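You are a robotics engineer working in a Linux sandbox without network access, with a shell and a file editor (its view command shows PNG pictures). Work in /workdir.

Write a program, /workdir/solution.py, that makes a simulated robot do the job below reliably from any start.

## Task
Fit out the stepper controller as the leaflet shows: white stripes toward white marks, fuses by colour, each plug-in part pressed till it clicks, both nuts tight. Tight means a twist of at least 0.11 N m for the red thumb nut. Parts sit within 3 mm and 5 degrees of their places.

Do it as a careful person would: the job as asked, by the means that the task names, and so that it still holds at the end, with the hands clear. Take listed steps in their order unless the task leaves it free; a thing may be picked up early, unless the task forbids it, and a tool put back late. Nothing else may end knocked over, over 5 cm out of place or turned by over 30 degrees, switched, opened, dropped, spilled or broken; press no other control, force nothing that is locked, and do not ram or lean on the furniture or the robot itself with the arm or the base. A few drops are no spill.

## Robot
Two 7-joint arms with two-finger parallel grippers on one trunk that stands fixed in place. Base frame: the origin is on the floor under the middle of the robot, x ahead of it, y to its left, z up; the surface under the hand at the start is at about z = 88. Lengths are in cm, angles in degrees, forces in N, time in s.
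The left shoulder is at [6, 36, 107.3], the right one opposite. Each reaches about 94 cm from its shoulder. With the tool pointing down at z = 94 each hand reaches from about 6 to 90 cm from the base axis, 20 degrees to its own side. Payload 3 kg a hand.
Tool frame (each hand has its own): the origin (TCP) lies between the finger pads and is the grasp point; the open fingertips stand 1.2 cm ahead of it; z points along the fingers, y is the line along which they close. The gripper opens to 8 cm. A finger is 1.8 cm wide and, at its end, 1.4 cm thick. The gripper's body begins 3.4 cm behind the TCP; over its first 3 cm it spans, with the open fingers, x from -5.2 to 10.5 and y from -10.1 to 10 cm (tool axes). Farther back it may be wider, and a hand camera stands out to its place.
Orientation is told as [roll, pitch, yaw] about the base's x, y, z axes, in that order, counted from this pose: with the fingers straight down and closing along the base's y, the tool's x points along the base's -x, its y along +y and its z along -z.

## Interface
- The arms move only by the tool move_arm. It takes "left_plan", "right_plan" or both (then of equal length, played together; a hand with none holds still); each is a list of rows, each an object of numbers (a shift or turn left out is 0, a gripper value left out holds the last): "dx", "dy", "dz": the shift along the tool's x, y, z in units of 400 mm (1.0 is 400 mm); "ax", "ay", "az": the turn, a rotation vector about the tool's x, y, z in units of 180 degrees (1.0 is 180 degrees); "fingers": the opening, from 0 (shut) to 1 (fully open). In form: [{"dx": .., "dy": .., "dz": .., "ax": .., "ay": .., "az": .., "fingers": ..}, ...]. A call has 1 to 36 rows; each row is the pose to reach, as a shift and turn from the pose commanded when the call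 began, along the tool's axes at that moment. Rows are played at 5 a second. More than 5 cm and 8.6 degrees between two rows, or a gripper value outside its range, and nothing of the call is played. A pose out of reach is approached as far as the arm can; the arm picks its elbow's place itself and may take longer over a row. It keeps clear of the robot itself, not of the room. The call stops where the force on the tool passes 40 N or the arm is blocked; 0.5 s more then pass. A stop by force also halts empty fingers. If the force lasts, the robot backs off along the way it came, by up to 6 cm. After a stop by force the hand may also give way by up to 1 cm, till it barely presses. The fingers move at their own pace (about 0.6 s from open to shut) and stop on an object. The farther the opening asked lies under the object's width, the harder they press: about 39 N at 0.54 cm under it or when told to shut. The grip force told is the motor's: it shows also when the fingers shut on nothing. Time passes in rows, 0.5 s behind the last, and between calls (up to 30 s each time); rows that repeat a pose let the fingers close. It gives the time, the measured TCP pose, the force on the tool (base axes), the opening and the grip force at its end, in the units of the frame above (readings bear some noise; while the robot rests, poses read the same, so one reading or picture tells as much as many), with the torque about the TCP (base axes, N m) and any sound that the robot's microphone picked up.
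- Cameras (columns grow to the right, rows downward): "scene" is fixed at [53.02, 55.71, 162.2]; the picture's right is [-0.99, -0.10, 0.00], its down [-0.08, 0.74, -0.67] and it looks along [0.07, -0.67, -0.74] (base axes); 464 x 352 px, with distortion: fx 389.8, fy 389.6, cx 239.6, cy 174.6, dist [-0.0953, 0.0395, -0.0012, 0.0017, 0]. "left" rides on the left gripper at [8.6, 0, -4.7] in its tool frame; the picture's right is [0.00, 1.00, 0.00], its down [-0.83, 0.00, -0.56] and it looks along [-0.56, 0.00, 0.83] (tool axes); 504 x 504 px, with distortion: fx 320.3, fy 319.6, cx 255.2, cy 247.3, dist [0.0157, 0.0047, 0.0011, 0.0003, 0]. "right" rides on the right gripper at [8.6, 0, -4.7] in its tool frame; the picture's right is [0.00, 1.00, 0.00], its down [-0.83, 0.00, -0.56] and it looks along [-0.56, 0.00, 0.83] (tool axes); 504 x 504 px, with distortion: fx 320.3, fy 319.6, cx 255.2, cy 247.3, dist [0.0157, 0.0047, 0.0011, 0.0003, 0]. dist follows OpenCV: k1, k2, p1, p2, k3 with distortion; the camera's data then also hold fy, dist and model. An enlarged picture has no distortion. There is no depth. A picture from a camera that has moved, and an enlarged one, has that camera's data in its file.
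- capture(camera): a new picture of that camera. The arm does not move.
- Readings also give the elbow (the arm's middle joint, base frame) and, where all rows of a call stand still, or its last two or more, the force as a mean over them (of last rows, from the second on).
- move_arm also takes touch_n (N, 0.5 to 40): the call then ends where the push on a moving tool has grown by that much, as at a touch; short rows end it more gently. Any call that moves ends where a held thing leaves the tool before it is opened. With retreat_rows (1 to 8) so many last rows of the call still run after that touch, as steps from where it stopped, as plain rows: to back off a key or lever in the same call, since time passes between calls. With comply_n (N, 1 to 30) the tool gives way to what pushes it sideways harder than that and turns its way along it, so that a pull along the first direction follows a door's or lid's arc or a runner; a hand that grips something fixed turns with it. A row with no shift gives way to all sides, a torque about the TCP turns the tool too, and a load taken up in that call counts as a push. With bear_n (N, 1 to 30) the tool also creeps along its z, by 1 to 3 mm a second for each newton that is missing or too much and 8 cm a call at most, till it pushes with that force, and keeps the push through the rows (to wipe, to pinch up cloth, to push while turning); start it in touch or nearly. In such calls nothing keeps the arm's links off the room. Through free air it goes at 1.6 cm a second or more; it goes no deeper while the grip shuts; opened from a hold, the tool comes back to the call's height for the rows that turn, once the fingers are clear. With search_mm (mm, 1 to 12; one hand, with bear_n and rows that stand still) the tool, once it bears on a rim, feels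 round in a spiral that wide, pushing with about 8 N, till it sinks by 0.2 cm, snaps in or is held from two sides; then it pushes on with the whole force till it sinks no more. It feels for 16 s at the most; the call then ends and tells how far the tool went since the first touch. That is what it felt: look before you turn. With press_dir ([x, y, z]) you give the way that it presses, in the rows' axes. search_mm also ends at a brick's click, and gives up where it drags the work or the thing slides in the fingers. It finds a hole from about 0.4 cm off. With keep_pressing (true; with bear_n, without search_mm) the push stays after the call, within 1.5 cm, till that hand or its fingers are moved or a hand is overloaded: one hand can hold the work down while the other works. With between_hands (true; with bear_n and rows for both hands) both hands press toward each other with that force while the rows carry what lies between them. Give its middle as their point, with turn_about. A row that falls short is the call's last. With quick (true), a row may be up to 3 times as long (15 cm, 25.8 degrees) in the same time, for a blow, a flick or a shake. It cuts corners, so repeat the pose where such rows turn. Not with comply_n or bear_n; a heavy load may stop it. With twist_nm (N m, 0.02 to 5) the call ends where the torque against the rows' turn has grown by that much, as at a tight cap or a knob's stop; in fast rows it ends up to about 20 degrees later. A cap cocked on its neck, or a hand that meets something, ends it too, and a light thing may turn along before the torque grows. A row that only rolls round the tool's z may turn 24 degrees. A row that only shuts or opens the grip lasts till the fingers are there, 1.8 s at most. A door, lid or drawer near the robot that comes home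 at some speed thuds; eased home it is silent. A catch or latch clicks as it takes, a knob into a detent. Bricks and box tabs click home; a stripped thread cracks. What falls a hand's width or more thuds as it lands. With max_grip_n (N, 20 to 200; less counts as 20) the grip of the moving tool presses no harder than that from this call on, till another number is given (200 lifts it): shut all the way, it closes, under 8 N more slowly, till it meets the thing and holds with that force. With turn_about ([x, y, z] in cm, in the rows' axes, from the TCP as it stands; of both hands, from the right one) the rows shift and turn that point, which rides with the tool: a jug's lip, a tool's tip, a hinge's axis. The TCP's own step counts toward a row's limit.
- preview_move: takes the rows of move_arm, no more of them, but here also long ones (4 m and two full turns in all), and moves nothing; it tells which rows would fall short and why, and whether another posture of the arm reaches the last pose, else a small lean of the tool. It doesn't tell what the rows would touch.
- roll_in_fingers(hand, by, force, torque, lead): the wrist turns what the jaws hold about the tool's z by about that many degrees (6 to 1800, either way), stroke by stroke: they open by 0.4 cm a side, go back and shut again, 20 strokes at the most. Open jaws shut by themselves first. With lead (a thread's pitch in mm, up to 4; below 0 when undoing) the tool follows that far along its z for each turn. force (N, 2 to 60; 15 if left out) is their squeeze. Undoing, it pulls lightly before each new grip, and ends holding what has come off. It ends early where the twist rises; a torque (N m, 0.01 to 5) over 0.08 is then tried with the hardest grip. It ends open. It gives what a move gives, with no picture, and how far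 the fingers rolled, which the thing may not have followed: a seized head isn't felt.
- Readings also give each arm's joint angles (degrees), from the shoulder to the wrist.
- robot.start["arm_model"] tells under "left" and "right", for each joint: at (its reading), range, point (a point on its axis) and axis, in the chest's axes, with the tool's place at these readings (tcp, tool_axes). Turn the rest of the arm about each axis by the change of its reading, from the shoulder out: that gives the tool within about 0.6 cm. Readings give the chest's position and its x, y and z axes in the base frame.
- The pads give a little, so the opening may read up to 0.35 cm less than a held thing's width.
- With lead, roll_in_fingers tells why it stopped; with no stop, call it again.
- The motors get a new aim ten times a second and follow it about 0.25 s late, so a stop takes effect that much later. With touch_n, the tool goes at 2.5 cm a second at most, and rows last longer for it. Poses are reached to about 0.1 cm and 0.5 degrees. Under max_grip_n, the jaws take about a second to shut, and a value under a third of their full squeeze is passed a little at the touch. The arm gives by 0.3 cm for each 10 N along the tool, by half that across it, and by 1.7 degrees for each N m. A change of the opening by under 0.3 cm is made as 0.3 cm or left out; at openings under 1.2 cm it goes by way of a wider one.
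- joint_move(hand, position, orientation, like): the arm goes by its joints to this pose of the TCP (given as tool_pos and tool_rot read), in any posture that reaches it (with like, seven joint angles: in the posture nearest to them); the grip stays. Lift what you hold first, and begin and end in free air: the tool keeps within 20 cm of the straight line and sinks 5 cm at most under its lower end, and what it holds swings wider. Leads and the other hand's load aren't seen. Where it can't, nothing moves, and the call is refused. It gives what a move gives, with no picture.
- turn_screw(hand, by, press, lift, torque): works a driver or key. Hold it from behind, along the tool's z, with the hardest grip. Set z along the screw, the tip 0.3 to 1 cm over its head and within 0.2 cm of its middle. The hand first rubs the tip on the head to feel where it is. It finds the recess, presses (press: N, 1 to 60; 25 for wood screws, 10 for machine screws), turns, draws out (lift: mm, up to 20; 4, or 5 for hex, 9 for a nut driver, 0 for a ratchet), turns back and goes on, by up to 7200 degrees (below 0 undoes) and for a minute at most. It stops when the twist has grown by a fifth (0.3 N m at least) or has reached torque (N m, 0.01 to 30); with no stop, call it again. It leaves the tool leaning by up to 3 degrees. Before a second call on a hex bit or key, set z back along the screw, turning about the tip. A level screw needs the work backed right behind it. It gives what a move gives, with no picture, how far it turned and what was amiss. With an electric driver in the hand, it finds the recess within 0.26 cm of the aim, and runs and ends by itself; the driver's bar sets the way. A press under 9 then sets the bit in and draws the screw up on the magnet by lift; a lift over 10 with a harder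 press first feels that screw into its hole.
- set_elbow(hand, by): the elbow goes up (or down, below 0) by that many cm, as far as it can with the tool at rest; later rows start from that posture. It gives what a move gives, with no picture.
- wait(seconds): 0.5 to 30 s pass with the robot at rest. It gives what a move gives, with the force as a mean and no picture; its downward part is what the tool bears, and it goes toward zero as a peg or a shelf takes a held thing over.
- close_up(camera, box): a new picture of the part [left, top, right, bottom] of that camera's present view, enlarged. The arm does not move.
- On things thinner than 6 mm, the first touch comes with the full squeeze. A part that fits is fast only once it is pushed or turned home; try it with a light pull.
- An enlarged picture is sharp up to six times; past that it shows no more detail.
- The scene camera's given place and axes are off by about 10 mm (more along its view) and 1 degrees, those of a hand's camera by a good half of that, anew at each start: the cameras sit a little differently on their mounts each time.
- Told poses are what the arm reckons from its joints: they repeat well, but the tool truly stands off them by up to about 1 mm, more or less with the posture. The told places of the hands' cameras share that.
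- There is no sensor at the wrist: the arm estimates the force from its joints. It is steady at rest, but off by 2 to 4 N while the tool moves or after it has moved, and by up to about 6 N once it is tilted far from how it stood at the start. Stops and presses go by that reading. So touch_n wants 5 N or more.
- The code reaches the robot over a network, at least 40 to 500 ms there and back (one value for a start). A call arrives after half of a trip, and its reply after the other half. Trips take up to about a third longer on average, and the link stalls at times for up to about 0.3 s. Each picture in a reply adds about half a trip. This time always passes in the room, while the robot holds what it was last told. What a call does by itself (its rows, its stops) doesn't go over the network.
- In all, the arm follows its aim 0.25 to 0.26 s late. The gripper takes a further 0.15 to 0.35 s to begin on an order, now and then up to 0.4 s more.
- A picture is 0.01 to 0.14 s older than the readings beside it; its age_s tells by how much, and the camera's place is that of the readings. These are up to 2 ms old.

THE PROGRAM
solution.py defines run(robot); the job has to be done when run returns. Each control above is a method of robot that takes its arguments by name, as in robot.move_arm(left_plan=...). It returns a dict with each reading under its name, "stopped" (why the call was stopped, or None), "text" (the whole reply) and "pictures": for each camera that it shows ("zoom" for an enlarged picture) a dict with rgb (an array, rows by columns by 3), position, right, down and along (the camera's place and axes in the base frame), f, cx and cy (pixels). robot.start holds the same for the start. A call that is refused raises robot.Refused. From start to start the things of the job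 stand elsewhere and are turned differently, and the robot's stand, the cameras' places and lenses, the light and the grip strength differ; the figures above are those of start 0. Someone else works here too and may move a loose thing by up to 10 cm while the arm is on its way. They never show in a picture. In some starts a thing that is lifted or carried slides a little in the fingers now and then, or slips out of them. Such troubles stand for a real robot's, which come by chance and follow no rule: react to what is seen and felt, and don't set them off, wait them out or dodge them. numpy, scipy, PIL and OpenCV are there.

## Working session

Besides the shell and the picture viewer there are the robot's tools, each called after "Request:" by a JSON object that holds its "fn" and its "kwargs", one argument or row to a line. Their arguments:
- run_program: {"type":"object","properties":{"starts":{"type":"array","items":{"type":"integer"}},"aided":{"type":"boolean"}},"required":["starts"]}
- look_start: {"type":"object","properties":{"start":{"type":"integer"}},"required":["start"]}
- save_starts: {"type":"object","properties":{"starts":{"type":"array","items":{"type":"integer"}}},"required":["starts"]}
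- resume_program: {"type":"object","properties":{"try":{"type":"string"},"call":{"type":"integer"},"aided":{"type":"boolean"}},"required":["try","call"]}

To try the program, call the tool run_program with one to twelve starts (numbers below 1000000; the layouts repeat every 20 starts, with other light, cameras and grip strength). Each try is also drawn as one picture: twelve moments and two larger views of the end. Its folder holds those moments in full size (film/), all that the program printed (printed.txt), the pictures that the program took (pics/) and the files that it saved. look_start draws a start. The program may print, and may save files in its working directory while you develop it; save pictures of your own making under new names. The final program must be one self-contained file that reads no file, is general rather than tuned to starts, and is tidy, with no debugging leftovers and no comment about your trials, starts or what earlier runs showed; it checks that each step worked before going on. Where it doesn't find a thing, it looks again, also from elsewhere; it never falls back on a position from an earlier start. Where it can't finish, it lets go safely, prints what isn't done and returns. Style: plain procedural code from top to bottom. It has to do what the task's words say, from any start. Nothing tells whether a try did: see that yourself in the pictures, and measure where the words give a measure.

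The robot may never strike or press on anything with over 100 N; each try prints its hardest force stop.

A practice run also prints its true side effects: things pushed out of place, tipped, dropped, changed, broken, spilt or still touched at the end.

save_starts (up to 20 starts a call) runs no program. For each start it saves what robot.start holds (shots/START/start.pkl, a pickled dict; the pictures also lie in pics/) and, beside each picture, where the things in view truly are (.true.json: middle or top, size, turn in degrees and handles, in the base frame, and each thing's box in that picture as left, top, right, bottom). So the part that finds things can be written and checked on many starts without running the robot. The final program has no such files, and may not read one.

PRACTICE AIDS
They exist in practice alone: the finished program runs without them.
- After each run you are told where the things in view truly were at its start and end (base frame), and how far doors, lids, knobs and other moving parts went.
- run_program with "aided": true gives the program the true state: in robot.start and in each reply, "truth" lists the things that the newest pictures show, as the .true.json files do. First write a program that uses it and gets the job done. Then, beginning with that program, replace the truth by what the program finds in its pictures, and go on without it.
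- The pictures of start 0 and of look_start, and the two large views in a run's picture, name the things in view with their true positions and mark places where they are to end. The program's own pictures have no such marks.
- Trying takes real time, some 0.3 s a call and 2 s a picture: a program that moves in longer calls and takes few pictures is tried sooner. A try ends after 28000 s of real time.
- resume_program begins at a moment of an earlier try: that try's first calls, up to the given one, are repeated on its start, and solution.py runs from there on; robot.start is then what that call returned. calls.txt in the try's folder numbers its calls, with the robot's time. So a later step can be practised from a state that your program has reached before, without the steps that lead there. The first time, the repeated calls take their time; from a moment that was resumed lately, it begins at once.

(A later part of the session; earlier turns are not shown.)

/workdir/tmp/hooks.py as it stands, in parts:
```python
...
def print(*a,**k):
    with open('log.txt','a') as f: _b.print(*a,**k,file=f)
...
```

```bash
cd /workdir && cat src/a_model.py
```

```text
"""Fits out the stepper controller in the order of its leaflet.

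Lengths are in cm and poses are 4 x 4 matrices. The board's frame has its origin in the middle of the
circuit board's top, x along the rows of sockets and y from the fuses to the terminal blocks. A part's
frame has its origin under its foot, with the white stripe toward -y.
"""
from collections import namedtuple
from contextlib import suppress
from functools import lru_cache
from itertools import islice, product

import cv2
import numpy as np
from numpy.linalg import inv, norm
from scipy.ndimage import maximum_filter
from scipy.optimize import least_squares
from scipy.signal import argrelmin
from scipy.spatial.transform import Rotation

# A box, or with depth 0 a cylinder; with no height it is a print.
Solid = namedtuple("Solid", "x y width depth bottom top colour", defaults=[None])

COLUMNS = (5.1, 1.7, -1.7, -5.1)
FUSES = {"red": -7.4, "blue": -4.4, "yellow": -1.4}
STUDS = [Solid(x, 0.3, 0.49, 0, 0, 4.5) for x in (-8, 8)]
SOCKETS = ([Solid(x, 4.4, 2.08, 1.18, 0, 0.7, "green") for x in COLUMNS]
           + [Solid(x, 0.3, 1.58, 2.08, 0, 0.7) for x in COLUMNS]
           + [Solid(x, -3.9, 1.93, 0.72, 0, 0.7, shade) for shade, x in FUSES.items()]
           + [Solid(x, -3.9, 1.58, 1.98, 0, 0.7) for x in (1.8, 5.0)]
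           + [Solid(-8, 3.9, 1.68, 3.08, 0, 0.7)]
           + [Solid(8.1, -3.9, 1.29, 1.29, 0, 0.68), Solid(8.1, -3.9, 0.6, 0, 0.68, 1.75)])
MARKS = ([Solid(x, 3.55, 1.82, 0.32, 0, 0, "white") for x in COLUMNS]
         + [Solid(x, -1.05, 1.42, 0.37, 0, 0, "white") for x in COLUMNS]
         + [Solid(-8, 2.05, 1.52, 0.37, 0, 0, "white")])
BOARD = MARKS + SOCKETS + STUDS + [Solid(8.2, y, 0.8, 0, 0, 0.6) for y in (3.5, 4.9)]
TRAY_X, TRAY_Y, TRAY_Z, TABLE_Z = 28.7, (-6.45, 13.0), -3.75, -6.15
HOLDER = [Solid(0, 0, 1.93, 0.72, 0, 0.63)]
HOUSING = [Solid(0, 0, 19.6, 12.4, TRAY_Z, 0)]
TRAY = [Solid(0, sum(TRAY_Y) / 2, 2 * TRAY_X, TRAY_Y[1] - TRAY_Y[0], TABLE_Z, TRAY_Z)]
TABLE = [Solid(0, 27.5, 160, 80, TABLE_Z - 4, TABLE_Z)]

# Each colour's hue in degrees, and the least saturation that counts.
HUES = {"red": (1, 0.2), "orange": (20, 0.2), "yellow": (50, 0.2), "green": (131, 0.14), "board": (213, 0.2),
        "blue": (225, 0.2), "purple": (267, 0.11)}

SHAPES = {
    "terminal block": [Solid(0, 0, 1.6, 0.7, 0, 0.58), Solid(0, 0, 2.03, 1.18, 0.58, 1.87, "green"),
                       Solid(0, -0.45, 1.92, 0.25, 1.89, 1.89, "white")]
                      + [Solid(x, 0.07, 0.345, 0, 1.89, 1.89) for x in (-0.75, -0.25, 0.25, 0.75)],
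    "driver": [Solid(0, 0, 1.1, 1.6, 0, 0.58), Solid(0, 0, 1.53, 2.09, 0.58, 0.75, "purple"),
               Solid(0, 0.15, 1.29, 1.4, 0.75, 0.94), Solid(0, -0.87, 1.4, 0.3, 0.75, 0.9, "white")]
              + [Solid(x * 0.29, 0.15, 0.125, 1.4, 0.94, 1.96) for x in range(-2, 3)],
    "module": [Solid(0, 0, 1.2, 2.6, 0, 0.58), Solid(0, 0, 1.8, 3.19, 0.58, 0.74, "dark"),
               Solid(0, 0.25, 1.44, 1.98, 0.74, 1.53), Solid(0, -1.31, 1.5, 0.4, 0.74, 1.03, "white")],
    "knob": [Solid(0, 0, 1.8, 0, 0, 1.5, "dark"), Solid(0, 0, 1.59, 0, 1.5, 1.6), Solid(0, 0, 1.31, 0, 1.6, 1.6)],
    "relay": [Solid(0, 0, 1.1, 1.5, 0, 0.59), Solid(0, 0, 1.51, 1.93, 0.59, 2.11, "orange")],
    "pillar": [Solid(0, 0, 1.4, 0, 0, 3.0, "pale"), Solid(0, 0, 0.65, 0, 3.0, 3.0)],
    "nut": [Solid(0, 0, 1.2, 0, 0, 0.3), Solid(0, 0, 1.6, 0, 0.3, 1.2, "red"), Solid(0, 0, 0.64, 0, 1.2, 1.2)],
    "bridge": [Solid(0, 0, 18, 3.41, 0, 0.3)]
              + [Solid(x, 0, 2.99, 2.99, 0.3, 1.28, "dark") for x in (-3.4, 3.4)]
              + [Solid(x, 0, 2.78, 0, 1.28, 1.28) for x in (-3.4, 3.4)]
              + [Solid(x, 0, 0.58, 0, 0.3, 0.3) for x in (-8, 8)],
    **{shade + " fuse": [Solid(0, 0, 1.81, 0.5, 0.56, 1.8, shade)]
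                        + [Solid(x, 0, 0.5, 0.07, 0, 0.56) for x in (-0.46, 0.46)] for shade in FUSES},
}

# period: the turn after which a part looks the same, 0 if it is round.
# stand: its foot's height in its stand on the tray.
# entry: how far above its seat it first meets the board's counterpart.
# hold: where the fingertips go (x, y, z).
# widths: what the jaws span along its y and its x.
Part = namedtuple("Part", "period stand entry hold widths")
PARTS = {
    "terminal block": Part(360, 0, 0.65, (0, 0, 1.0), (1.15, 2.07)),
    "driver": Part(360, 0, 0.65, (0, 0.15, 1.1), (1.4, 1.3)),
    "relay": Part(180, 0, 0.65, (0, 0, 1.1), (1.95, 1.55)),
    "nut": Part(0, 0, 1.3, (0, 0, 0.4), (1.6, 1.6)),
    **{shade + " fuse": Part(180, 0.07, 0.65, (0, 0, 0.9), (0.5, 1.89)) for shade in FUSES},
    "knob": Part(0, 0, 1.2, (0, 0, 0.6), (1.8, 1.8)),
    "module": Part(360, 0, 0.65, (0, 0.25, 1.14), (1.96, 1.46)),
    "pillar": Part(0, 0, 4.6, (0, 0, 1.8), (1.4, 1.4)),
    "bridge": Part(180, 0.8, 1.6, (3.4, 0, 0.55), (3.0, 3.0)),
}
ON_STUDS = ("pillar", "bridge", "nut")
NUT_PITCH, NUT_TRAVEL, NUT_TWIST = 0.08, 0.45, 0.16

# The leaflet's steps: each part with its seat (x, y, z) on the board.
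STEPS = ([("terminal block", (x, 4.4, 0.1)) for x in COLUMNS]
         + [("knob", (8.1, -3.9, 0.72)), ("module", (-8, 3.9, 0.1))]
         + [("driver", (x, 0.3, 0.1)) for x in COLUMNS]
         + [(shade + " fuse", (x, -3.9, 0.1)) for shade, x in FUSES.items()]
         + [("relay", (x, -3.9, 0.1)) for x in (1.8, 5.0)]
         + [("pillar", (x, 0.3, 0)) for x in (8, -8)]
         + [("bridge", (0, 0.3, 3.0))]
         + [("nut", (x, 0.3, 3.3)) for x in (-8, 8)])

# The places from which the tray is looked over, and the middles of the pictures that are taken around each.
STATIONS = np.array([(0, 3.3), (19.3, 3.3), (-19.3, 3.3)])
NEAR_TILES = np.array([(x, y) for x in (-4.8, 4.8) for y in (-4.8, 4.8)])
WIDE_TILES = np.array([(x, y) for x in (-9.6, 0, 9.6) for y in (-9.6, 0, 9.6)])
LANES = (-3.9, 4.4)

SHOULDERS = {"left": np.array([6.0, 36.0, 107.3]), "right": np.array([6.0, -36.0, 107.3])}
SIDE = {"left": 1, "right": -1}
POSTURE = [-16, -45, 0, 145, 0, 80, -62]
DOWN = np.diag([-1.0, 1.0, -1.0, 1.0])
MOUNT = np.array([[0, -0.8268, -0.5625, 8.56], [1, 0, 0, 0], [0, -0.5625, 0.8268, -4.7], [0, 0, 0, 1]])
TIP = 1.2
ARM_REACH = 70.9
STEEP = 32
STILL = [(0, 0)]

state = {}


class Failed(Exception):
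    """A step did not work out."""


# ---------------------------------------------------------------- poses

def flat(x=0.0, y=0.0, z=0.0, yaw=0.0):
    """A shift with a turn about z, in degrees."""
    return nudge([x, y, z, 0, 0, yaw])


def nudge(vector):
    """The pose of a shift and a rotation vector in degrees."""
    pose = np.eye(4)
    pose[:3, :3] = cv2.Rodrigues(np.radians(vector[3:6], dtype=float))[0]
    pose[:3, 3] = vector[:3]
    return pose


TWEAKS = np.array([nudge(change) for change in np.eye(6) * 0.1])


def unfold(pose):
    """The shift and the rotation vector of a pose."""
    return np.r_[pose[:3, 3], Rotation.from_matrix(pose[:3, :3]).as_rotvec(degrees=True)]


def carry(pose, points):
    return np.asarray(points, float) @ pose[:3, :3].T + pose[:3, 3]


def raised(pose, height):
    return flat(z=height) @ pose


def yaw_of(pose):
    return np.degrees(np.arctan2(-pose[0, 1], pose[1, 1]))


def wrapped(angle, period=360):
    return (angle + period / 2) % period - period / 2


def tilt_of(pose):
    return np.degrees(np.arccos(np.clip(pose[2, 2], -1, 1)))


def lean_of(tool):
    return 180 - tilt_of(tool)


def apart(first, second):
    return norm(first[:2, 3] - second[:2, 3])


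def turn_between(first, second):
    return norm(unfold(inv(first) @ second)[3:])


# ---------------------------------------------------------------- shapes

def skin(solids):
    """Points all over these solids."""
    points = []
    for x, y, width, depth, bottom, top, _ in solids:
        size = np.array([width, depth or width, top - bottom])
        lines = [np.linspace(-0.5, 0.5, 2 * int(side / 1.1) + 3) for side in size]
        grid = np.stack(np.meshgrid(*lines), -1).reshape(-1, 3)
        grid = grid[(abs(grid) == 0.5).any(1)]
        if not depth:
            grid[:, :2] /= np.maximum(2 * norm(grid[:, :2], axis=1, keepdims=True), 1)
        points.append(grid * size + [x, y, (top + bottom) / 2])
    return np.unique(np.vstack(points), axis=0)


SKINS = {kind: skin(solids) for kind, solids in SHAPES.items()}
STUD_POINTS = skin(STUDS)


@lru_cache(None)
def extents(solids):
    """For a tuple of solids: their middles and half sizes, each indexed [axis, solid], and which are round."""
    x, y, width, depth, bottom, top = np.reshape([solid[:6] for solid in solids], (-1, 6)).T
    sizes = np.array([width, np.where(depth, depth, width), top - bottom])
    return np.array([x, y, (top + bottom) / 2]), sizes / 2, depth == 0


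def outside(points, solids):
    """How far the points lie beside each solid and above or below it, each indexed [solid, point]."""
    middles, halves, is_round = extents(tuple(solids))
    local = abs(points.T[:, None] - middles[..., None])
    over = local - halves[..., None]
    radial = np.hypot(local[0], local[1]) - halves[0, :, None]
    return np.where(is_round[:, None], radial, np.maximum(over[0], over[1])), over[2]


@lru_cache(None)
def bounds(solids):
    """The middle and the half size of the box around a tuple of solids, as columns."""
    middles, halves, _ = extents(solids)
    low, high = (middles - halves).min(1, keepdims=True), (middles + halves).max(1, keepdims=True)
    return (low + high) / 2, (high - low) / 2


def is_clear(points, things, room):
    """Whether the points keep more than this room from all the things, which are (pose, solids)."""
    points = np.ascontiguousarray(points.T)
    for pose, solids in things:
        middle, half = bounds(tuple(solids))
        local = pose[:3, :3].T @ (points - pose[:3, 3:])
        near = (abs(local - middle) <= half + room).all(0)
        if near.any() and np.maximum(*outside(local[:, near].T, solids)).min() <= room:
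            return False
    return True


@lru_cache(None)
def centre_of(kind):
    """A part's centre of mass, roughly."""
    solids = SHAPES[kind]
    return np.average([(s.x, s.y, (s.top + s.bottom) / 2) for s in solids], 0,
                      [s.width * (s.depth or s.width) * (s.top - s.bottom) for s in solids])


@lru_cache(None)
def rests(kind):
    """The poses in which a part stays put on the plane z = 0, with its centre over the origin; upright first."""
    found = [flat(z=PARTS[kind].stand)]
    if kind == "bridge":
        return found + [flat(), flat(z=2.05)]
    for turn in range(0, PARTS[kind].period or 1, 90):
        last = 170 if turn or kind == "pillar" else 183
        poses = [nudge([0, 0, 0, 0, tilt, 0]) @ flat(yaw=turn) @ flat(*-centre_of(kind)) for tilt in range(50, last)]
        heights = np.array([-carry(pose, SKINS[kind])[:, 2].min() for pose in poses])
        found += [raised(poses[k], heights[k]) for k in argrelmin(heights, order=5)[0]]
    return found


def ends_of(kind, pose):
    """A pose, and for a pillar also the one with its ends swapped."""
    return [pose, pose @ nudge([0, 0, SHAPES[kind][0].top, 0, 180, 0])] if kind == "pillar" else [pose]


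def likes(kind, pose):
    """The poses in which a part looks as it does in this one; a round part that lies has its y level in the first."""
    if not PARTS[kind].period and 20 < tilt_of(pose) < 160:
        pose = pose @ flat(yaw=np.degrees(np.arctan2(pose[2, 1], pose[2, 0])))
    return [end @ flat(yaw=turn) for end in ends_of(kind, pose) for turn in range(0, 360, PARTS[kind].period or 30)]


def nearest_like(kind, pose, model):
    """Of the poses in which a part looks as it does in this one, that which is turned most like the model."""
    pose = min(ends_of(kind, pose), key=lambda end: tilt_of(inv(end) @ model))
    change, period = inv(pose) @ model, PARTS[kind].period
    spin = np.degrees(np.arctan2(change[1, 0] - change[0, 1], change[0, 0] + change[1, 1]))
    return pose @ flat(yaw=period * round(spin / period) if period else spin)
```

```bash
cd /workdir && cp solution.py tmp/dev_030.py && cat > solution.py <<'E'
import cv2, numpy as np
N=[0]
def show(robot,tag):
    r=robot.close_up(camera='right',box=[175,297,335,457])
    N[0]+=1
    cv2.imwrite(f'p{N[0]:02d}.png',r['pictures']['zoom']['rgb'][:,:,::-1])
    print(tag)
    for t in r.get('truth',[]):
        s=str(t)
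        if any(w in s for w in('nut','bridge','pillar','base')): print('   ',s[:300])
def run(robot):
    print(robot.start['text'])
    show(robot,'before')
    for k in range(6):
        r=robot.roll_in_fingers(hand='right',by=1800,force=15,torque=0.16,lead=0.8)
        print([l for l in r['text'].split('\n') if not l.startswith(('left','chest'))])
        show(robot,f'after {k}')
E
```

```text
(no output)
```

Request:
{"fn": "resume_program", "kwargs": {
  "try": "030_start100",
  "call": 338,
  "aided": true
}}

```text
start 100: the program ran to its end; ended at 1286 s after 13 calls; force stops 0; side effects: none; picture: runs/031_start100/film.png
truly, at the start (base frame, cm): controller base middle [62.9, -2.1, 94.6], turned -92.0 degrees; white pillar middle [68.5, 20.3, 91.9], turned -92.0 degrees; white pillar middle [67.0, -24.9, 91.9], turned -92.0 degrees; fan bridge middle [73.9, -2.5, 91.9], turned -92.0 degrees; purple motor driver middle [58.6, 11.4, 91.4], turned -92.0 degrees; green terminal block middle [63.2, 11.3, 91.4], turned -92.0 degrees; purple motor driver middle [58.7, 16.0, 91.4], turned -2.0 degrees; green terminal block middle [63.3, 15.9, 91.4], turned -92.0 degrees; purple motor driver middle [58.9, 20.6, 91.4], turned -92.0 degrees; green terminal block middle [63.5, 20.5, 91.4], turned -2.0 degrees; purple motor driver middle [59.0, 25.2, 91.4], turned 178.0 degrees; green terminal block middle [63.6, 25.0, 91.4], turned -92.0 degrees; red fuse middle [57.5, -20.0, 91.4], turned -92.0 degrees; blue fuse middle [57.3, -24.6, 91.4], turned -92.0 degrees; yellow fuse middle [57.6, -15.4, 91.4], turned -92.0 degrees; orange relay middle [62.2, -15.5, 91.5], turned -92.0 degrees
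truly, at the end (base frame, cm): controller base middle [62.8, -2.1, 94.6], turned -91.0 degrees; white pillar middle [63.2, 5.9, 95.7], turned -91.0 degrees; fan bridge middle [63.0, -2.0, 97.9], turned -92.0 degrees; purple motor driver middle [62.9, -7.2, 95.3], turned -92.0 degrees; green terminal block middle [67.0, -7.3, 95.3], turned -92.0 degrees; purple motor driver middle [63.0, -3.8, 95.3], turned -92.0 degrees; green terminal block middle [67.1, -3.9, 95.3], turned -91.0 degrees; purple motor driver middle [63.1, -0.4, 95.3], turned -91.0 degrees; green terminal block middle [67.2, -0.5, 95.3], turned -92.0 degrees; purple motor driver middle [63.1, 3.0, 95.3], turned -91.0 degrees; green terminal block middle [67.2, 2.9, 95.3], turned -92.0 degrees; red fuse middle [59.0, 5.4, 95.3], turned -91.0 degrees; blue fuse middle [58.9, 2.4, 95.3], turned -92.0 degrees; yellow fuse middle [58.9, -0.6, 95.3], turned -91.0 degrees; orange relay middle [58.8, -3.8, 95.4], turned -91.0 degrees; orange relay middle [58.7, -7.0, 95.4], turned -91.0 degrees
7]}
    {'name': 'white pillar', 'centre': [63.3, 5.9, 95.7], 'size': [1.4, 1.4, 3.0], 'yaw': -91.0, 'tilt': 0, 'foot_top_z': [94.2, 97.2]}
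    {'name': 'white pillar', 'centre': [62.8, -10.1, 95.7], 'size': [1.4, 1.4, 3.0], 'yaw': -91.0, 'tilt': 0, 'foot_top_z': [94.2, 97.2]}
    {'name': 'fan bridge', 'centre': [63.1, -2.0, 97.9], 'size': [18.0, 3.4, 1.3], 'yaw': -92.0, 'tilt': 0, 'foot_top_z': [97.2, 98.5]}
['clock: 1231.1', 'right_tool_pos: [63.22, 5.9, 98.85]', 'right_tool_rot: [-0.5, -1.2, 20.4]', 'right_contact_force: [-1.1, 1.0, -1.4]', 'right_mean force: [-1.12, 0.91, -1.35]', 'right_ft_torque: [0.01, -0.05, -0.13]', 'right_gripper_width: 2.42', 'right_finger_force: 0.0', 'right_joint angles: [28.9, 32.6, 9.5, 84.9, -6.7, 62.0, 19.6]', 'right_elbow: [26.21, -23.31, 129.52]', 'fingers rolled: 171.0', 'strokes: 4', 'stopped: the twist at the wrist rose to the torque asked for']
after 4
    {'name': 'controller base', 'centre': [62.8, -2.1, 94.6], 'size': [19.6, 12.4, 8.2], 'yaw': -91.0, 'tilt': 0, 'foot_top_z': [90.4, 98.7]}
    {'name': 'white pillar', 'centre': [63.3, 5.9, 95.7], 'size': [1.4, 1.4, 3.0], 'yaw': -91.0, 'tilt': 0, 'foot_top_z': [94.2, 97.2]}
    {'name': 'white pillar', 'centre': [62.8, -10.1, 95.7], 'size': [1.4, 1.4, 3.0], 'yaw': -91.0, 'tilt': 0, 'foot_top_z': [94.2, 97.2]}
    {'name': 'fan bridge', 'centre': [63.1, -2.0, 97.9], 'size': [18.0, 3.4, 1.3], 'yaw': -92.0, 'tilt': 0, 'foot_top_z': [97.2, 98.5]}
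['clock: 1285.8', 'right_tool_pos: [63.17, 5.88, 98.9]', 'right_tool_rot: [-0.7, 0.4, 107.1]', 'right_contact_force: [1.1, 1.4, -0.9]', 'right_mean force: [1.13, 1.64, -0.91]', 'right_ft_torque: [-0.12, 0.3, -0.16]', 'right_gripper_width: 2.45', 'right_finger_force: 0.1', 'right_joint angles: [18.2, 34.6, 23.5, 84.2, -15.3, 63.8, -62.5]', 'right_elbow: [27.92, -25.3, 129.0]', 'fingers rolled: 271.0', 'strokes: 8', 'stopped: the twist at the wrist rose to the torque asked for']
after 5
    {'name': 'controller base', 'centre': [62.8, -2.1, 94.6], 'size': [19.6, 12.4, 8.2], 'yaw': -91.0, 'tilt': 0, 'foot_top_z': [90.4, 98.7]}
    {'name': 'white pillar', 'centre': [63.2, 5.9, 95.7], 'size': [1.4, 1.4, 3.0], 'yaw': -91.0, 'tilt': 0, 'foot_top_z': [94.2, 97.2]}
    {'name': 'white pillar', 'centre': [62.8, -10.1, 95.7], 'size': [1.4, 1.4, 3.0], 'yaw': -91.0, 'tilt': 0, 'foot_top_z': [94.2, 97.2]}
    {'name': 'fan bridge', 'centre': [63.0, -2.0, 97.9], 'size': [18.0, 3.4, 1.3], 'yaw': -92.0, 'tilt': 0, 'foot_top_z': [97.2, 98.5]}
```

```bash
cd /workdir; cut -c1-520 runs/031_start100/printed.txt | grep -v pillar | grep -v 'controller base'; python3 - <<'E'
import cv2,numpy as np,glob
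fs=sorted(glob.glob('/workdir/runs/031_start100/p0*.png'))
ims=[cv2.resize(cv2.imread(f),(400,400)) for f in fs]
while len(ims)%4: ims.append(np.zeros_like(ims[0]))
import os
if os.path.exists('/workdir/tmp/m.png'): os.remove('/workdir/tmp/m.png')
cv2.imwrite('/workdir/tmp/m.png',np.vstack([np.hstack(ims[i:i+4]) for i in range(0,len(ims),4)]))
E
```

```text
clock: 1001.4
left_tool_pos: [36.16, 45.87, 115.89]
left_tool_rot: [0.0, 0.0, -45.1]
left_contact_force: [0.7, 1.3, 0.5]
left_mean force: [0.73, 1.37, 0.63]
left_ft_torque: [-0.2, 0.06, 0.06]
left_gripper_width: 1.93
left_finger_force: 0.1
left_joint angles: [-19.8, -44.6, 1.2, 145.3, 0.9, 79.3, -64.2]
left_elbow: [-9.3, 30.3, 135.61]
right_tool_pos: [63.34, 5.89, 99.4]
right_tool_rot: [0.0, -0.2, 88.7]
right_contact_force: [-1.4, 0.4, 3.9]
right_mean force: [-1.42, 0.38, 3.9]
right_ft_torque: [-0.01, -0.08, -0.01]
right_gripper_width: 2.3
right_finger_force: 0.1
right_joint angles: [20.4, 34.3, 20.5, 83.0, -12.4, 64.8, -45.8]
right_elbow: [27.72, -24.9, 129.0]
right joints allow a turn about the tool's z of: [180.0, -180.0]
chest position: [0.01, 0.02, 107.32]
chest axes: [[1.0, 0.0, 0.0], [0.0, 1.0, 0.0], [0.0, 0.0, 1.0]]
before
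    {'name': 'fan bridge', 'centre': [63.1, -2.0, 98.0], 'size': [18.0, 3.4, 1.3], 'yaw': -92.0, 'tilt': 0, 'foot_top_z': [97.4, 98.7]}
['clock: 1064.9', 'right_tool_pos: [63.28, 5.9, 99.12]', 'right_tool_rot: [0.5, 0.1, -72.7]', 'right_contact_force: [-1.6, 1.0, -0.6]', 'right_mean force: [-1.7, 1.18, -0.67]', 'right_ft_torque: [0.04, -0.18, 0.05]', 'right_gripper_width: 2.55', 'right_finger_force: 0.0', 'right_joint angles: [40.0, 32.6, -4.9, 84.0, 2.9, 63.0, 107.3]', 'right_elbow: [24.79, -21.08, 129.51]', 'fingers rolled: 1060.0', 'strokes: 7']
after 0
    {'name': 'fan bridge', 'centre': [63.1, -2.0, 98.0], 'size': [18.0, 3.4, 1.3], 'yaw': -92.0, 'tilt': 0, 'foot_top_z': [97.4, 98.7]}
['clock: 1123.0', 'right_tool_pos: [63.21, 5.93, 99.0]', 'right_tool_rot: [-0.6, 0.3, 114.2]', 'right_contact_force: [-1.7, 1.7, 0.1]', 'right_mean force: [-1.76, 1.64, 0.06]', 'right_ft_torque: [-0.05, -0.21, -0.03]', 'right_gripper_width: 2.55', 'right_finger_force: 0.1', 'right_joint angles: [17.3, 34.9, 24.7, 83.9, -15.9, 64.2, -69.3]', 'right_elbow: [28.1, -25.49, 128.9]', 'fingers rolled: 583.0', 'strokes: 6', 'stopped: the twist at the wrist rose to the torque asked for']
after 1
    {'name': 'fan bridge', 'centre': [63.1, -2.0, 98.0], 'size': [18.0, 3.4, 1.3], 'yaw': -92.0, 'tilt': 0, 'foot_top_z': [97.4, 98.7]}
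['clock: 1172.2', 'right_tool_pos: [63.15, 5.9, 98.91]', 'right_tool_rot: [-0.9, 0.5, 109.9]', 'right_contact_force: [-1.2, -0.3, 0.5]', 'right_mean force: [-1.18, -0.07, 0.49]', 'right_ft_torque: [0.24, -0.07, -0.11]', 'right_gripper_width: 2.45', 'right_finger_force: 0.0', 'right_joint angles: [18.0, 34.5, 23.8, 84.4, -15.7, 63.5, -65.0]', 'right_elbow: [27.92, -25.4, 129.01]', 'fingers rolled: 576.0', 'strokes: 6', 'stopped: the twist at the wrist rose to the torque asked for']
after 2
    {'name': 'fan bridge', 'centre': [63.0, -2.0, 97.9], 'size': [18.0, 3.4, 1.3], 'yaw': -92.0, 'tilt': 0, 'foot_top_z': [97.2, 98.5]}
['clock: 1202.1', 'right_tool_pos: [63.19, 5.9, 98.87]', 'right_tool_rot: [-0.5, -0.9, 19.9]', 'right_contact_force: [-1.8, -1.2, -0.2]', 'right_mean force: [-1.72, -1.2, -0.17]', 'right_ft_torque: [0.25, -0.09, 0.05]', 'right_gripper_width: 2.42', 'right_finger_force: 0.1', 'right_joint angles: [29.0, 32.7, 9.4, 84.6, -6.6, 62.5, 20.0]', 'right_elbow: [26.31, -23.21, 129.48]', 'fingers rolled: 261.0', 'strokes: 4', 'stopped: the twist at the wrist rose to the torque asked for']
after 3
    {'name': 'fan bridge', 'centre': [63.1, -2.0, 97.9], 'size': [18.0, 3.4, 1.3], 'yaw': -92.0, 'tilt': 0, 'foot_top_z': [97.2, 98.5]}
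['clock: 1231.1', 'right_tool_pos: [63.22, 5.9, 98.85]', 'right_tool_rot: [-0.5, -1.2, 20.4]', 'right_contact_force: [-1.1, 1.0, -1.4]', 'right_mean force: [-1.12, 0.91, -1.35]', 'right_ft_torque: [0.01, -0.05, -0.13]', 'right_gripper_width: 2.42', 'right_finger_force: 0.0', 'right_joint angles: [28.9, 32.6, 9.5, 84.9, -6.7, 62.0, 19.6]', 'right_elbow: [26.21, -23.31, 129.52]', 'fingers rolled: 171.0', 'strokes: 4', 'stopped: the twist at the wrist rose to the torque asked for']
after 4
    {'name': 'fan bridge', 'centre': [63.1, -2.0, 97.9], 'size': [18.0, 3.4, 1.3], 'yaw': -92.0, 'tilt': 0, 'foot_top_z': [97.2, 98.5]}
['clock: 1285.8', 'right_tool_pos: [63.17, 5.88, 98.9]', 'right_tool_rot: [-0.7, 0.4, 107.1]', 'right_contact_force: [1.1, 1.4, -0.9]', 'right_mean force: [1.13, 1.64, -0.91]', 'right_ft_torque: [-0.12, 0.3, -0.16]', 'right_gripper_width: 2.45', 'right_finger_force: 0.1', 'right_joint angles: [18.2, 34.6, 23.5, 84.2, -15.3, 63.8, -62.5]', 'right_elbow: [27.92, -25.3, 129.0]', 'fingers rolled: 271.0', 'strokes: 8', 'stopped: the twist at the wrist rose to the torque asked for']
after 5
    {'name': 'fan bridge', 'centre': [63.0, -2.0, 97.9], 'size': [18.0, 3.4, 1.3], 'yaw': -92.0, 'tilt': 0, 'foot_top_z': [97.2, 98.5]}
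```

View /workdir/tmp/m.png

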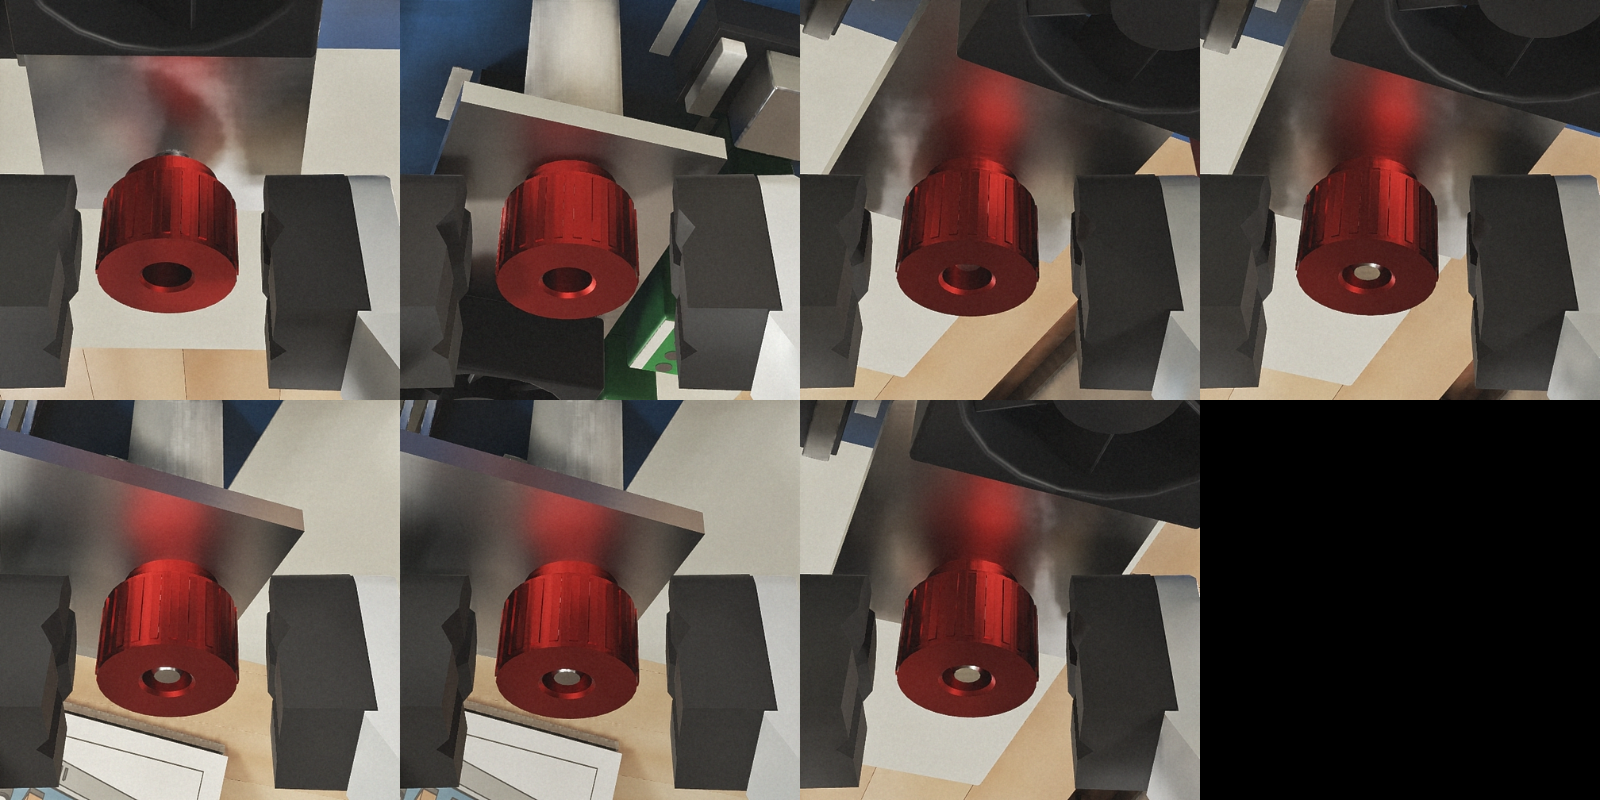

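```bash
cd /workdir && cat src/c_motion.py; sed -n 318,324p runs/030_start100/calls.txt
```

```text
# ---------------------------------------------------------------- moving and looking

def call(control, **arguments):
    try:
        state["reply"] = getattr(state["robot"], control)(**arguments)
    except state["robot"].Refused as refusal:
        raise Failed(f"{control} was refused: {refusal}") from refusal
    return state["reply"]


def reading(hand):
    pose = np.eye(4)
    pose[:3, :3] = Rotation.from_euler("xyz", state["reply"][hand + "_tool_rot"], degrees=True).as_matrix()
    pose[:3, 3] = state["reply"][hand + "_tool_pos"]
    return pose @ DOWN


def measured(hand):
    """The tool's pose as read, less the offset that the reading had at the last picture."""
    return reading(hand) @ state[hand]["offset"]


def told_mount(hand):
    """The camera's pose on the hand as the robot tells it; it may stand further along its axis than drawn."""
    told = inv(reading(hand)) @ told_camera(state["reply"]["pictures"][hand])
    return MOUNT @ flat(z=(told[2, 3] - MOUNT[2, 3]) / MOUNT[2, 2])


def heard(sound):
    return any(line.startswith("heard") and sound in line for line in state["reply"]["text"].splitlines())


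def opening(hand):
    return state["reply"][hand + "_gripper_width"]


def holding(hand):
    return state[hand]["held"] is not None and opening(hand) > 0.2


def aim(hand):
    return state[hand]["aim"]


def tray_of(hand):
    """The tray's frame as this hand sees it: the pose that the board had at first."""
    return state[hand]["tray"]


def board_of(hand):
    return tray_of(hand) @ state["drift"]


def other(hand):
    return "left" if hand == "right" else "right"


def wrist_turn(hand, pose):
    """The tool's heading, counted within the turn that this wrist can make."""
    middle = -65 * SIDE[hand]
    return middle + wrapped(yaw_of(pose) - middle)


def stretch(hand, pose):
    """How far the wrist lies from the shoulder."""
    axis = pose[:3, 2]
    away = pose[:3, 3] - 20.7 * axis - SHOULDERS[hand]
    along = away @ axis
    return np.hypot(along, norm(away - along * axis) - 8.8)


def reachable(hand, pose):
    """Whether the arm gets there; a hand that leans far has to point ahead with its camera on top."""
    if lean_of(pose) > STEEP and (lean_of(pose) > 101 or pose[2, 0] < 0 or pose[1, 1] > -0.97):
        return False
    return abs(wrist_turn(hand, pose) + 65 * SIDE[hand]) <= 135 and stretch(hand, pose) <= ARM_REACH


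def drawn_in(hand, pose):
    """The pose, shifted toward the shoulder as far as the arm's length needs."""
    toward = SHOULDERS[hand][:2] - pose[:2, 3]
    while stretch(hand, pose) > ARM_REACH:
        pose = flat(*(0.2 * toward / norm(toward))) @ pose
    return pose


def between(hand, start, end, pace):
    """Poses that lead from start to end, a row apart."""
    first, last = wrist_turn(hand, start), wrist_turn(hand, end)
    lean = unfold(inv(flat(yaw=-first) @ start) @ flat(yaw=-last) @ end) * [0, 0, 0, 1, 1, 1]
    shift = end[:3, 3] - start[:3, 3]
    count = int(max(norm(shift) / pace, (abs(last - first) + norm(lean)) / 8)) + 1
    poses = []
    for share in np.arange(1, count + 1) / count:
        pose = flat(yaw=share * (last - first)) @ start @ nudge(share * lean)
        pose[:3, 3] = start[:3, 3] + share * shift
        poses.append(pose)
    return poses


def move(hand, waypoints, fingers=None, pace=4.0, **options):
    """Leads the tool through the waypoints and lets it come to rest. Tells whether it got to the last one."""
    poses = [aim(hand)]
    for waypoint in waypoints:
        poses += between(hand, poses[-1], waypoint, pace)
    poses += [poses[-1]] * (0 if "bear_n" in options else 3)
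    for first in range(1, len(poses), 36):
        rows = []
        for pose in poses[first:first + 36]:
            change = unfold(inv(aim(hand)) @ pose) / [40, 40, 40, 180, 180, 180]
            rows.append(dict(zip(("dx", "dy", "dz", "ax", "ay", "az"), change.tolist())))
            if fingers is not None:
                rows[-1]["fingers"] = float(np.clip(fingers / 8, 0, 1))
        reply = call("move_arm", **{hand + "_plan": rows}, **options)
        miss = unfold(inv(pose) @ measured(hand))
        if reply["stopped"] or norm(miss[:3]) > 0.6 or norm(miss[3:]) > 3 or "bear_n" in options:
            state[hand]["aim"] = measured(hand)
            return False
        state[hand]["aim"] = pose
    return True


def grip(hand, width, **options):
    move(hand, [aim(hand)], width, **options)
    return opening(hand)


def way_up(hand, pose, height):
    """Poses that lead straight up to this height and there bring a leaning hand back to pointing down."""
    above = drawn_in(hand, raised(pose, max(0, height - pose[2, 3])))
    if lean_of(pose) <= STEEP:
        return [above]
    return [above, drawn_in(hand, flat(*above[:3, 3], yaw_of(above)) @ DOWN)]


def swing_of(hand):
    """How far the upper arm is turned about itself; it winds up when the elbow passes over the shoulder."""
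    return abs(state["reply"][hand + "_joint angles"][2])


def park(hand):
    """Takes a hand out of the other's way, and unwinds its arm there."""
    place, heading = [36, 46 * SIDE[hand], 116], -45 * SIDE[hand]
    if norm(aim(hand)[:3, 3] - place) > 3:
        move(hand, [*way_up(hand, aim(hand), 106), flat(*place, heading) @ DOWN])
    if swing_of(hand) > 15 and aim(hand)[2, 3] > 110:
        with suppress(Failed):
            call("joint_move", hand=hand, position=place, orientation=[0, 0, heading], like=POSTURE)
            state[hand]["aim"] = measured(hand)


def travel(hand, goal, fingers=None, pace=4.0):
    """Goes up, across above the studs, and down. An empty hand whose arm winds up begins again from its rest."""
    clear = tray_of(hand)[2, 3] + 5.2 + TIP
    descent = [*way_up(hand, goal, clear)[::-1], goal]
    arrived = move(hand, way_up(hand, aim(hand), clear) + descent, fingers, pace)
    if swing_of(hand) > 75 and not holding(hand):
        park(hand)
        arrived = move(hand, descent, fingers, pace)
    if not arrived:
        raise Failed(f"the {hand} hand did not get where it was sent")


def camera_pose(heading, lean, target, distance):
    """The tool pose whose camera looks at the target from this far."""
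    pose = flat(yaw=heading) @ nudge([0, 0, 0, *lean, 0]) @ DOWN
    pose[:3, 3] = target - carry(pose @ MOUNT, [0, 0, distance])
    return pose


def fingers_of(hand):
    """The two fingers, as (pose, solids)."""
    half = opening(hand) / 2
    return (aim(hand), [Solid(0, side * (half + thick / 2 - 0.04), 2.0, thick, top, tip)
                        for side in (-1, 1) for thick, top, tip in ((1.6, -0.6, TIP), (2.7, -6, -0.6))])


def look(hand, target, half):
    """An enlarged picture of what lies within half cm of the target."""
    whole = state["robot"].start["pictures"][hand]
    seen = carry(inv(aim(hand) @ state[hand]["lens"] @ state[hand]["mount"]), target)
    size = np.clip(half * whole["f"] / seen[2], 42, 250)
    middle = np.clip(seen[:2] / seen[2] * whole["f"] + [whole["cx"], whole["cy"]], size, 503 - size)
    box = np.r_[middle - size, middle + size].round().astype(int).tolist()
    view = make_view(state["robot"].close_up(camera=hand, box=box)["pictures"]["zoom"], hand)
    view["tool"] = state[hand]["aim"] = view["told"] @ inv(state[hand]["lens"])
    view["fingers"] = fingers_of(hand)
    state[hand]["offset"] = inv(reading(hand)) @ view["tool"]
    return view


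318 952.4 s move_arm
319 954.0 s move_arm
320 956.1 s move_arm
321 958.6 s move_arm
322 964.4 s move_arm
323 966.9 s move_arm
324 968.5 s move_arm
```

```bash
cd /workdir && cat > tmp/xb_head.py <<'E'
import cv2, numpy as np
N=[0]
def show(robot,tag,r=None):
    if r: print(tag,r['right_tool_pos'],r['right_tool_rot'],'F',r['right_contact_force'],r['right_ft_torque'],[l for l in r['text'].split('\n') if not l.startswith(('left','chest','right'))])
    r=robot.close_up(camera='right',box=[130,250,380,500])
    N[0]+=1
    cv2.imwrite(f'p{N[0]:02d}.png',r['pictures']['zoom']['rgb'][:,:,::-1])
    for t in r.get('truth',[]):
        if t['name'] in('fan bridge','controller base'): print('   ',tag,t['name'],t['centre'],t['yaw'],t['tilt'],t['foot_top_z'])
def bear(robot,force,path,**k):
    return robot.move_arm(right_plan=[dict(dx=p[0]/40,dy=p[1]/40,az=(p[2] if len(p)>2 else 0)/180) for p in path],bear_n=force,**k)
E
cat tmp/xb_head.py > solution.py; cat >> solution.py <<'E'
def run(robot):
    show(robot,'start',robot.start)
    show(robot,'still6',bear(robot,6,[(0,0)]*8))
    show(robot,'x',bear(robot,6,[(0.15*np.sin(a),0) for a in np.arange(0,4*np.pi,np.pi/4)]+[(0,0)]*3))
    show(robot,'y',bear(robot,6,[(0,0.15*np.sin(a)) for a in np.arange(0,4*np.pi,np.pi/4)]+[(0,0)]*3))
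    show(robot,'yaw',bear(robot,6,[(0,0,1.2*np.sin(a)) for a in np.arange(0,4*np.pi,np.pi/4)]+[(0,0)]*3))
    show(robot,'still15',bear(robot,15,[(0,0)]*8))
    show(robot,'still6',bear(robot,6,[(0,0)]*8))
E
```

```text
(no output)
```

Request:
{"fn": "resume_program", "kwargs": {
  "try": "030_start100",
  "call": 321,
  "aided": true
}}

```text
start 100: the program ran to its end; ended at 983 s after 13 calls; force stops 0; side effects: controller bridge is still touched; picture: runs/032_start100/film.png
truly, at the start (base frame, cm): controller base middle [62.9, -2.1, 94.6], turned -92.0 degrees; white pillar middle [68.5, 20.3, 91.9], turned -92.0 degrees; white pillar middle [67.0, -24.9, 91.9], turned -92.0 degrees; fan bridge middle [73.9, -2.5, 91.9], turned -92.0 degrees; purple motor driver middle [58.6, 11.4, 91.4], turned -92.0 degrees; green terminal block middle [63.2, 11.3, 91.4], turned -92.0 degrees; purple motor driver middle [58.7, 16.0, 91.4], turned -2.0 degrees; green terminal block middle [63.3, 15.9, 91.4], turned -92.0 degrees; purple motor driver middle [58.9, 20.6, 91.4], turned -92.0 degrees; green terminal block middle [63.5, 20.5, 91.4], turned -2.0 degrees; purple motor driver middle [59.0, 25.2, 91.4], turned 178.0 degrees; green terminal block middle [63.6, 25.0, 91.4], turned -92.0 degrees; red fuse middle [57.5, -20.0, 91.4], turned -92.0 degrees; blue fuse middle [57.3, -24.6, 91.4], turned -92.0 degrees; yellow fuse middle [57.6, -15.4, 91.4], turned -92.0 degrees; orange relay middle [62.2, -15.5, 91.5], turned -92.0 degrees
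truly, at the end (base frame, cm): controller base middle [62.9, -2.1, 94.6], turned -92.0 degrees; white pillar middle [63.4, 5.9, 95.7], turned -91.0 degrees; white pillar middle [62.9, -10.1, 95.7], turned -92.0 degrees; fan bridge middle [63.2, -2.1, 97.9], turned -92.0 degrees; purple motor driver middle [62.9, -7.2, 95.3], turned -92.0 degrees; green terminal block middle [67.0, -7.3, 95.3], turned -92.0 degrees; purple motor driver middle [63.1, -3.8, 95.3], turned -92.0 degrees; green terminal block middle [67.2, -3.9, 95.3], turned -92.0 degrees; purple motor driver middle [63.2, -0.4, 95.3], turned -92.0 degrees; green terminal block middle [67.3, -0.6, 95.3], turned -92.0 degrees; purple motor driver middle [63.3, 3.0, 95.3], turned -92.0 degrees; green terminal block middle [67.4, 2.8, 95.3], turned -92.0 degrees; red fuse middle [59.2, 5.4, 95.3], turned -92.0 degrees; blue fuse middle [59.1, 2.4, 95.3], turned -93.0 degrees; yellow fuse middle [59.0, -0.6, 95.3], turned -92.0 degrees; orange relay middle [58.8, -3.8, 95.4], turned -92.0 degrees
start [62.96, -5.49, 99.03] [0.1, -0.2, 88.2] F [-2.2, -1.5, 5.5] [0.1, 0.05, 0.0] ['clock: 958.6']
    start controller base [62.9, -2.1, 94.6] -92.0 0 [90.4, 98.7]
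    start fan bridge [63.1, -2.1, 98.0] -92.0 0 [97.4, 98.7]
still6 [62.97, -5.49, 99.03] [0.1, -0.2, 88.2] F [-2.1, -1.5, 5.5] [0.1, 0.04, 0.01] ['clock: 961.5']
    still6 controller base [62.9, -2.1, 94.6] -92.0 0 [90.4, 98.7]
    still6 fan bridge [63.1, -2.0, 98.0] -92.0 0 [97.4, 98.7]
x [62.97, -5.51, 98.88] [0.0, -0.2, 88.1] F [-1.1, -2.5, 5.8] [0.09, 0.03, -0.05] ['clock: 966.6']
    x controller base [62.9, -2.1, 94.6] -92.0 0 [90.4, 98.7]
    x fan bridge [63.1, -2.1, 97.9] -92.0 0 [97.2, 98.6]
y [63.0, -5.51, 98.88] [0.0, -0.2, 88.1] F [-2.2, -1.2, 5.3] [0.05, 0.03, -0.1] ['clock: 971.8']
    y controller base [62.9, -2.1, 94.6] -92.0 0 [90.4, 98.7]
    y fan bridge [63.2, -2.1, 97.9] -92.0 0 [97.2, 98.6]
yaw [62.96, -5.51, 98.88] [-0.4, -0.2, 88.0] F [-1.7, -0.6, 5.2] [-0.17, 0.12, -0.11] ['clock: 976.9']
    yaw controller base [62.9, -2.1, 94.6] -92.0 0 [90.4, 98.7]
    yaw fan bridge [63.1, -2.1, 97.9] -92.0 0 [97.2, 98.6]
still15 [62.98, -5.51, 98.87] [-0.4, -0.2, 88.0] F [-4.2, -2.3, 13.9] [-0.03, 0.2, -0.04] ['clock: 979.8']
    still15 controller base [62.9, -2.1, 94.6] -92.0 0 [90.4, 98.7]
    still15 fan bridge [63.2, -2.1, 97.9] -92.0 0 [97.2, 98.6]
still6 [62.98, -5.51, 98.87] [-0.4, -0.2, 87.9] F [-1.9, -0.4, 4.9] [-0.01, 0.1, -0.07] ['clock: 982.7']
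    still6 controller base [62.9, -2.1, 94.6] -92.0 0 [90.4, 98.7]
    still6 fan bridge [63.2, -2.1, 97.9] -92.0 0 [97.2, 98.6]
```

```bash
cd /workdir && cat tmp/xb_head.py > solution.py; cat >> solution.py <<'E'
def z(r): return r['right_tool_pos'][2]
def go(robot,rows): return robot.move_arm(right_plan=[dict(dx=p[0]/40,dy=p[1]/40,dz=p[2]/40,az=p[3]/180) for p in rows])
S=np.arange(1,17)*np.pi/4
PAT={
 'circle':(6,[(0.1*np.cos(a),0.1*np.sin(a)) for a in np.arange(0,13,0.6)]+[(0,0)]*3),
 'cross':(6,[(0.15*np.sin(a),0) for a in S]+[(0,0.15*np.sin(a)) for a in S]+[(0,0)]*3),
 'rose':(6,[(0.15*np.sin(a)*np.cos(a/8),0.15*np.sin(a)*np.sin(a/8)) for a in np.arange(1,33)*np.pi/4]+[(0,0)]*3),
 'rose4':(4,[(0.15*np.sin(a)*np.cos(a/8),0.15*np.sin(a)*np.sin(a/8)) for a in np.arange(1,33)*np.pi/4]+[(0,0)]*3),
}
def run(robot):
    rng=np.random.default_rng(1)
    r=bear(robot,*PAT['cross']); z0=z(r); print('z0',z0)
    names=list(PAT); n=0
    for k in range(60):
        off=[*rng.uniform(-.17,.17,2),rng.uniform(-.7,.7)]
        go(robot,[(0,0,-.7,0)]*2+[(off[0],off[1],-.7,off[2])]*3)
        r=bear(robot,5,[(0,0)]*12); h=z(r)-z0
        s=f'{k} off {np.round(off,2)} at {r["right_tool_pos"][:2]} {r["right_tool_rot"]} h={h:.2f} F {r["right_contact_force"]}'
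        if h>.06:
            name=names[n%len(names)]; n+=1
            r=bear(robot,*PAT[name]); s+=f' {name} -> {z(r)-z0:.2f}'
            for _ in range(2):
                if z(r)-z0>.06:
                    r=bear(robot,*PAT['cross']); s+=f' cross -> {z(r)-z0:.2f}'
        print(s)
        r=go(robot,[(0,0,-.05,0)]+[(-off[0],-off[1],-.05,-off[2])]*3)
    show(robot,'end',r)
E
```

```text
(no output)
```

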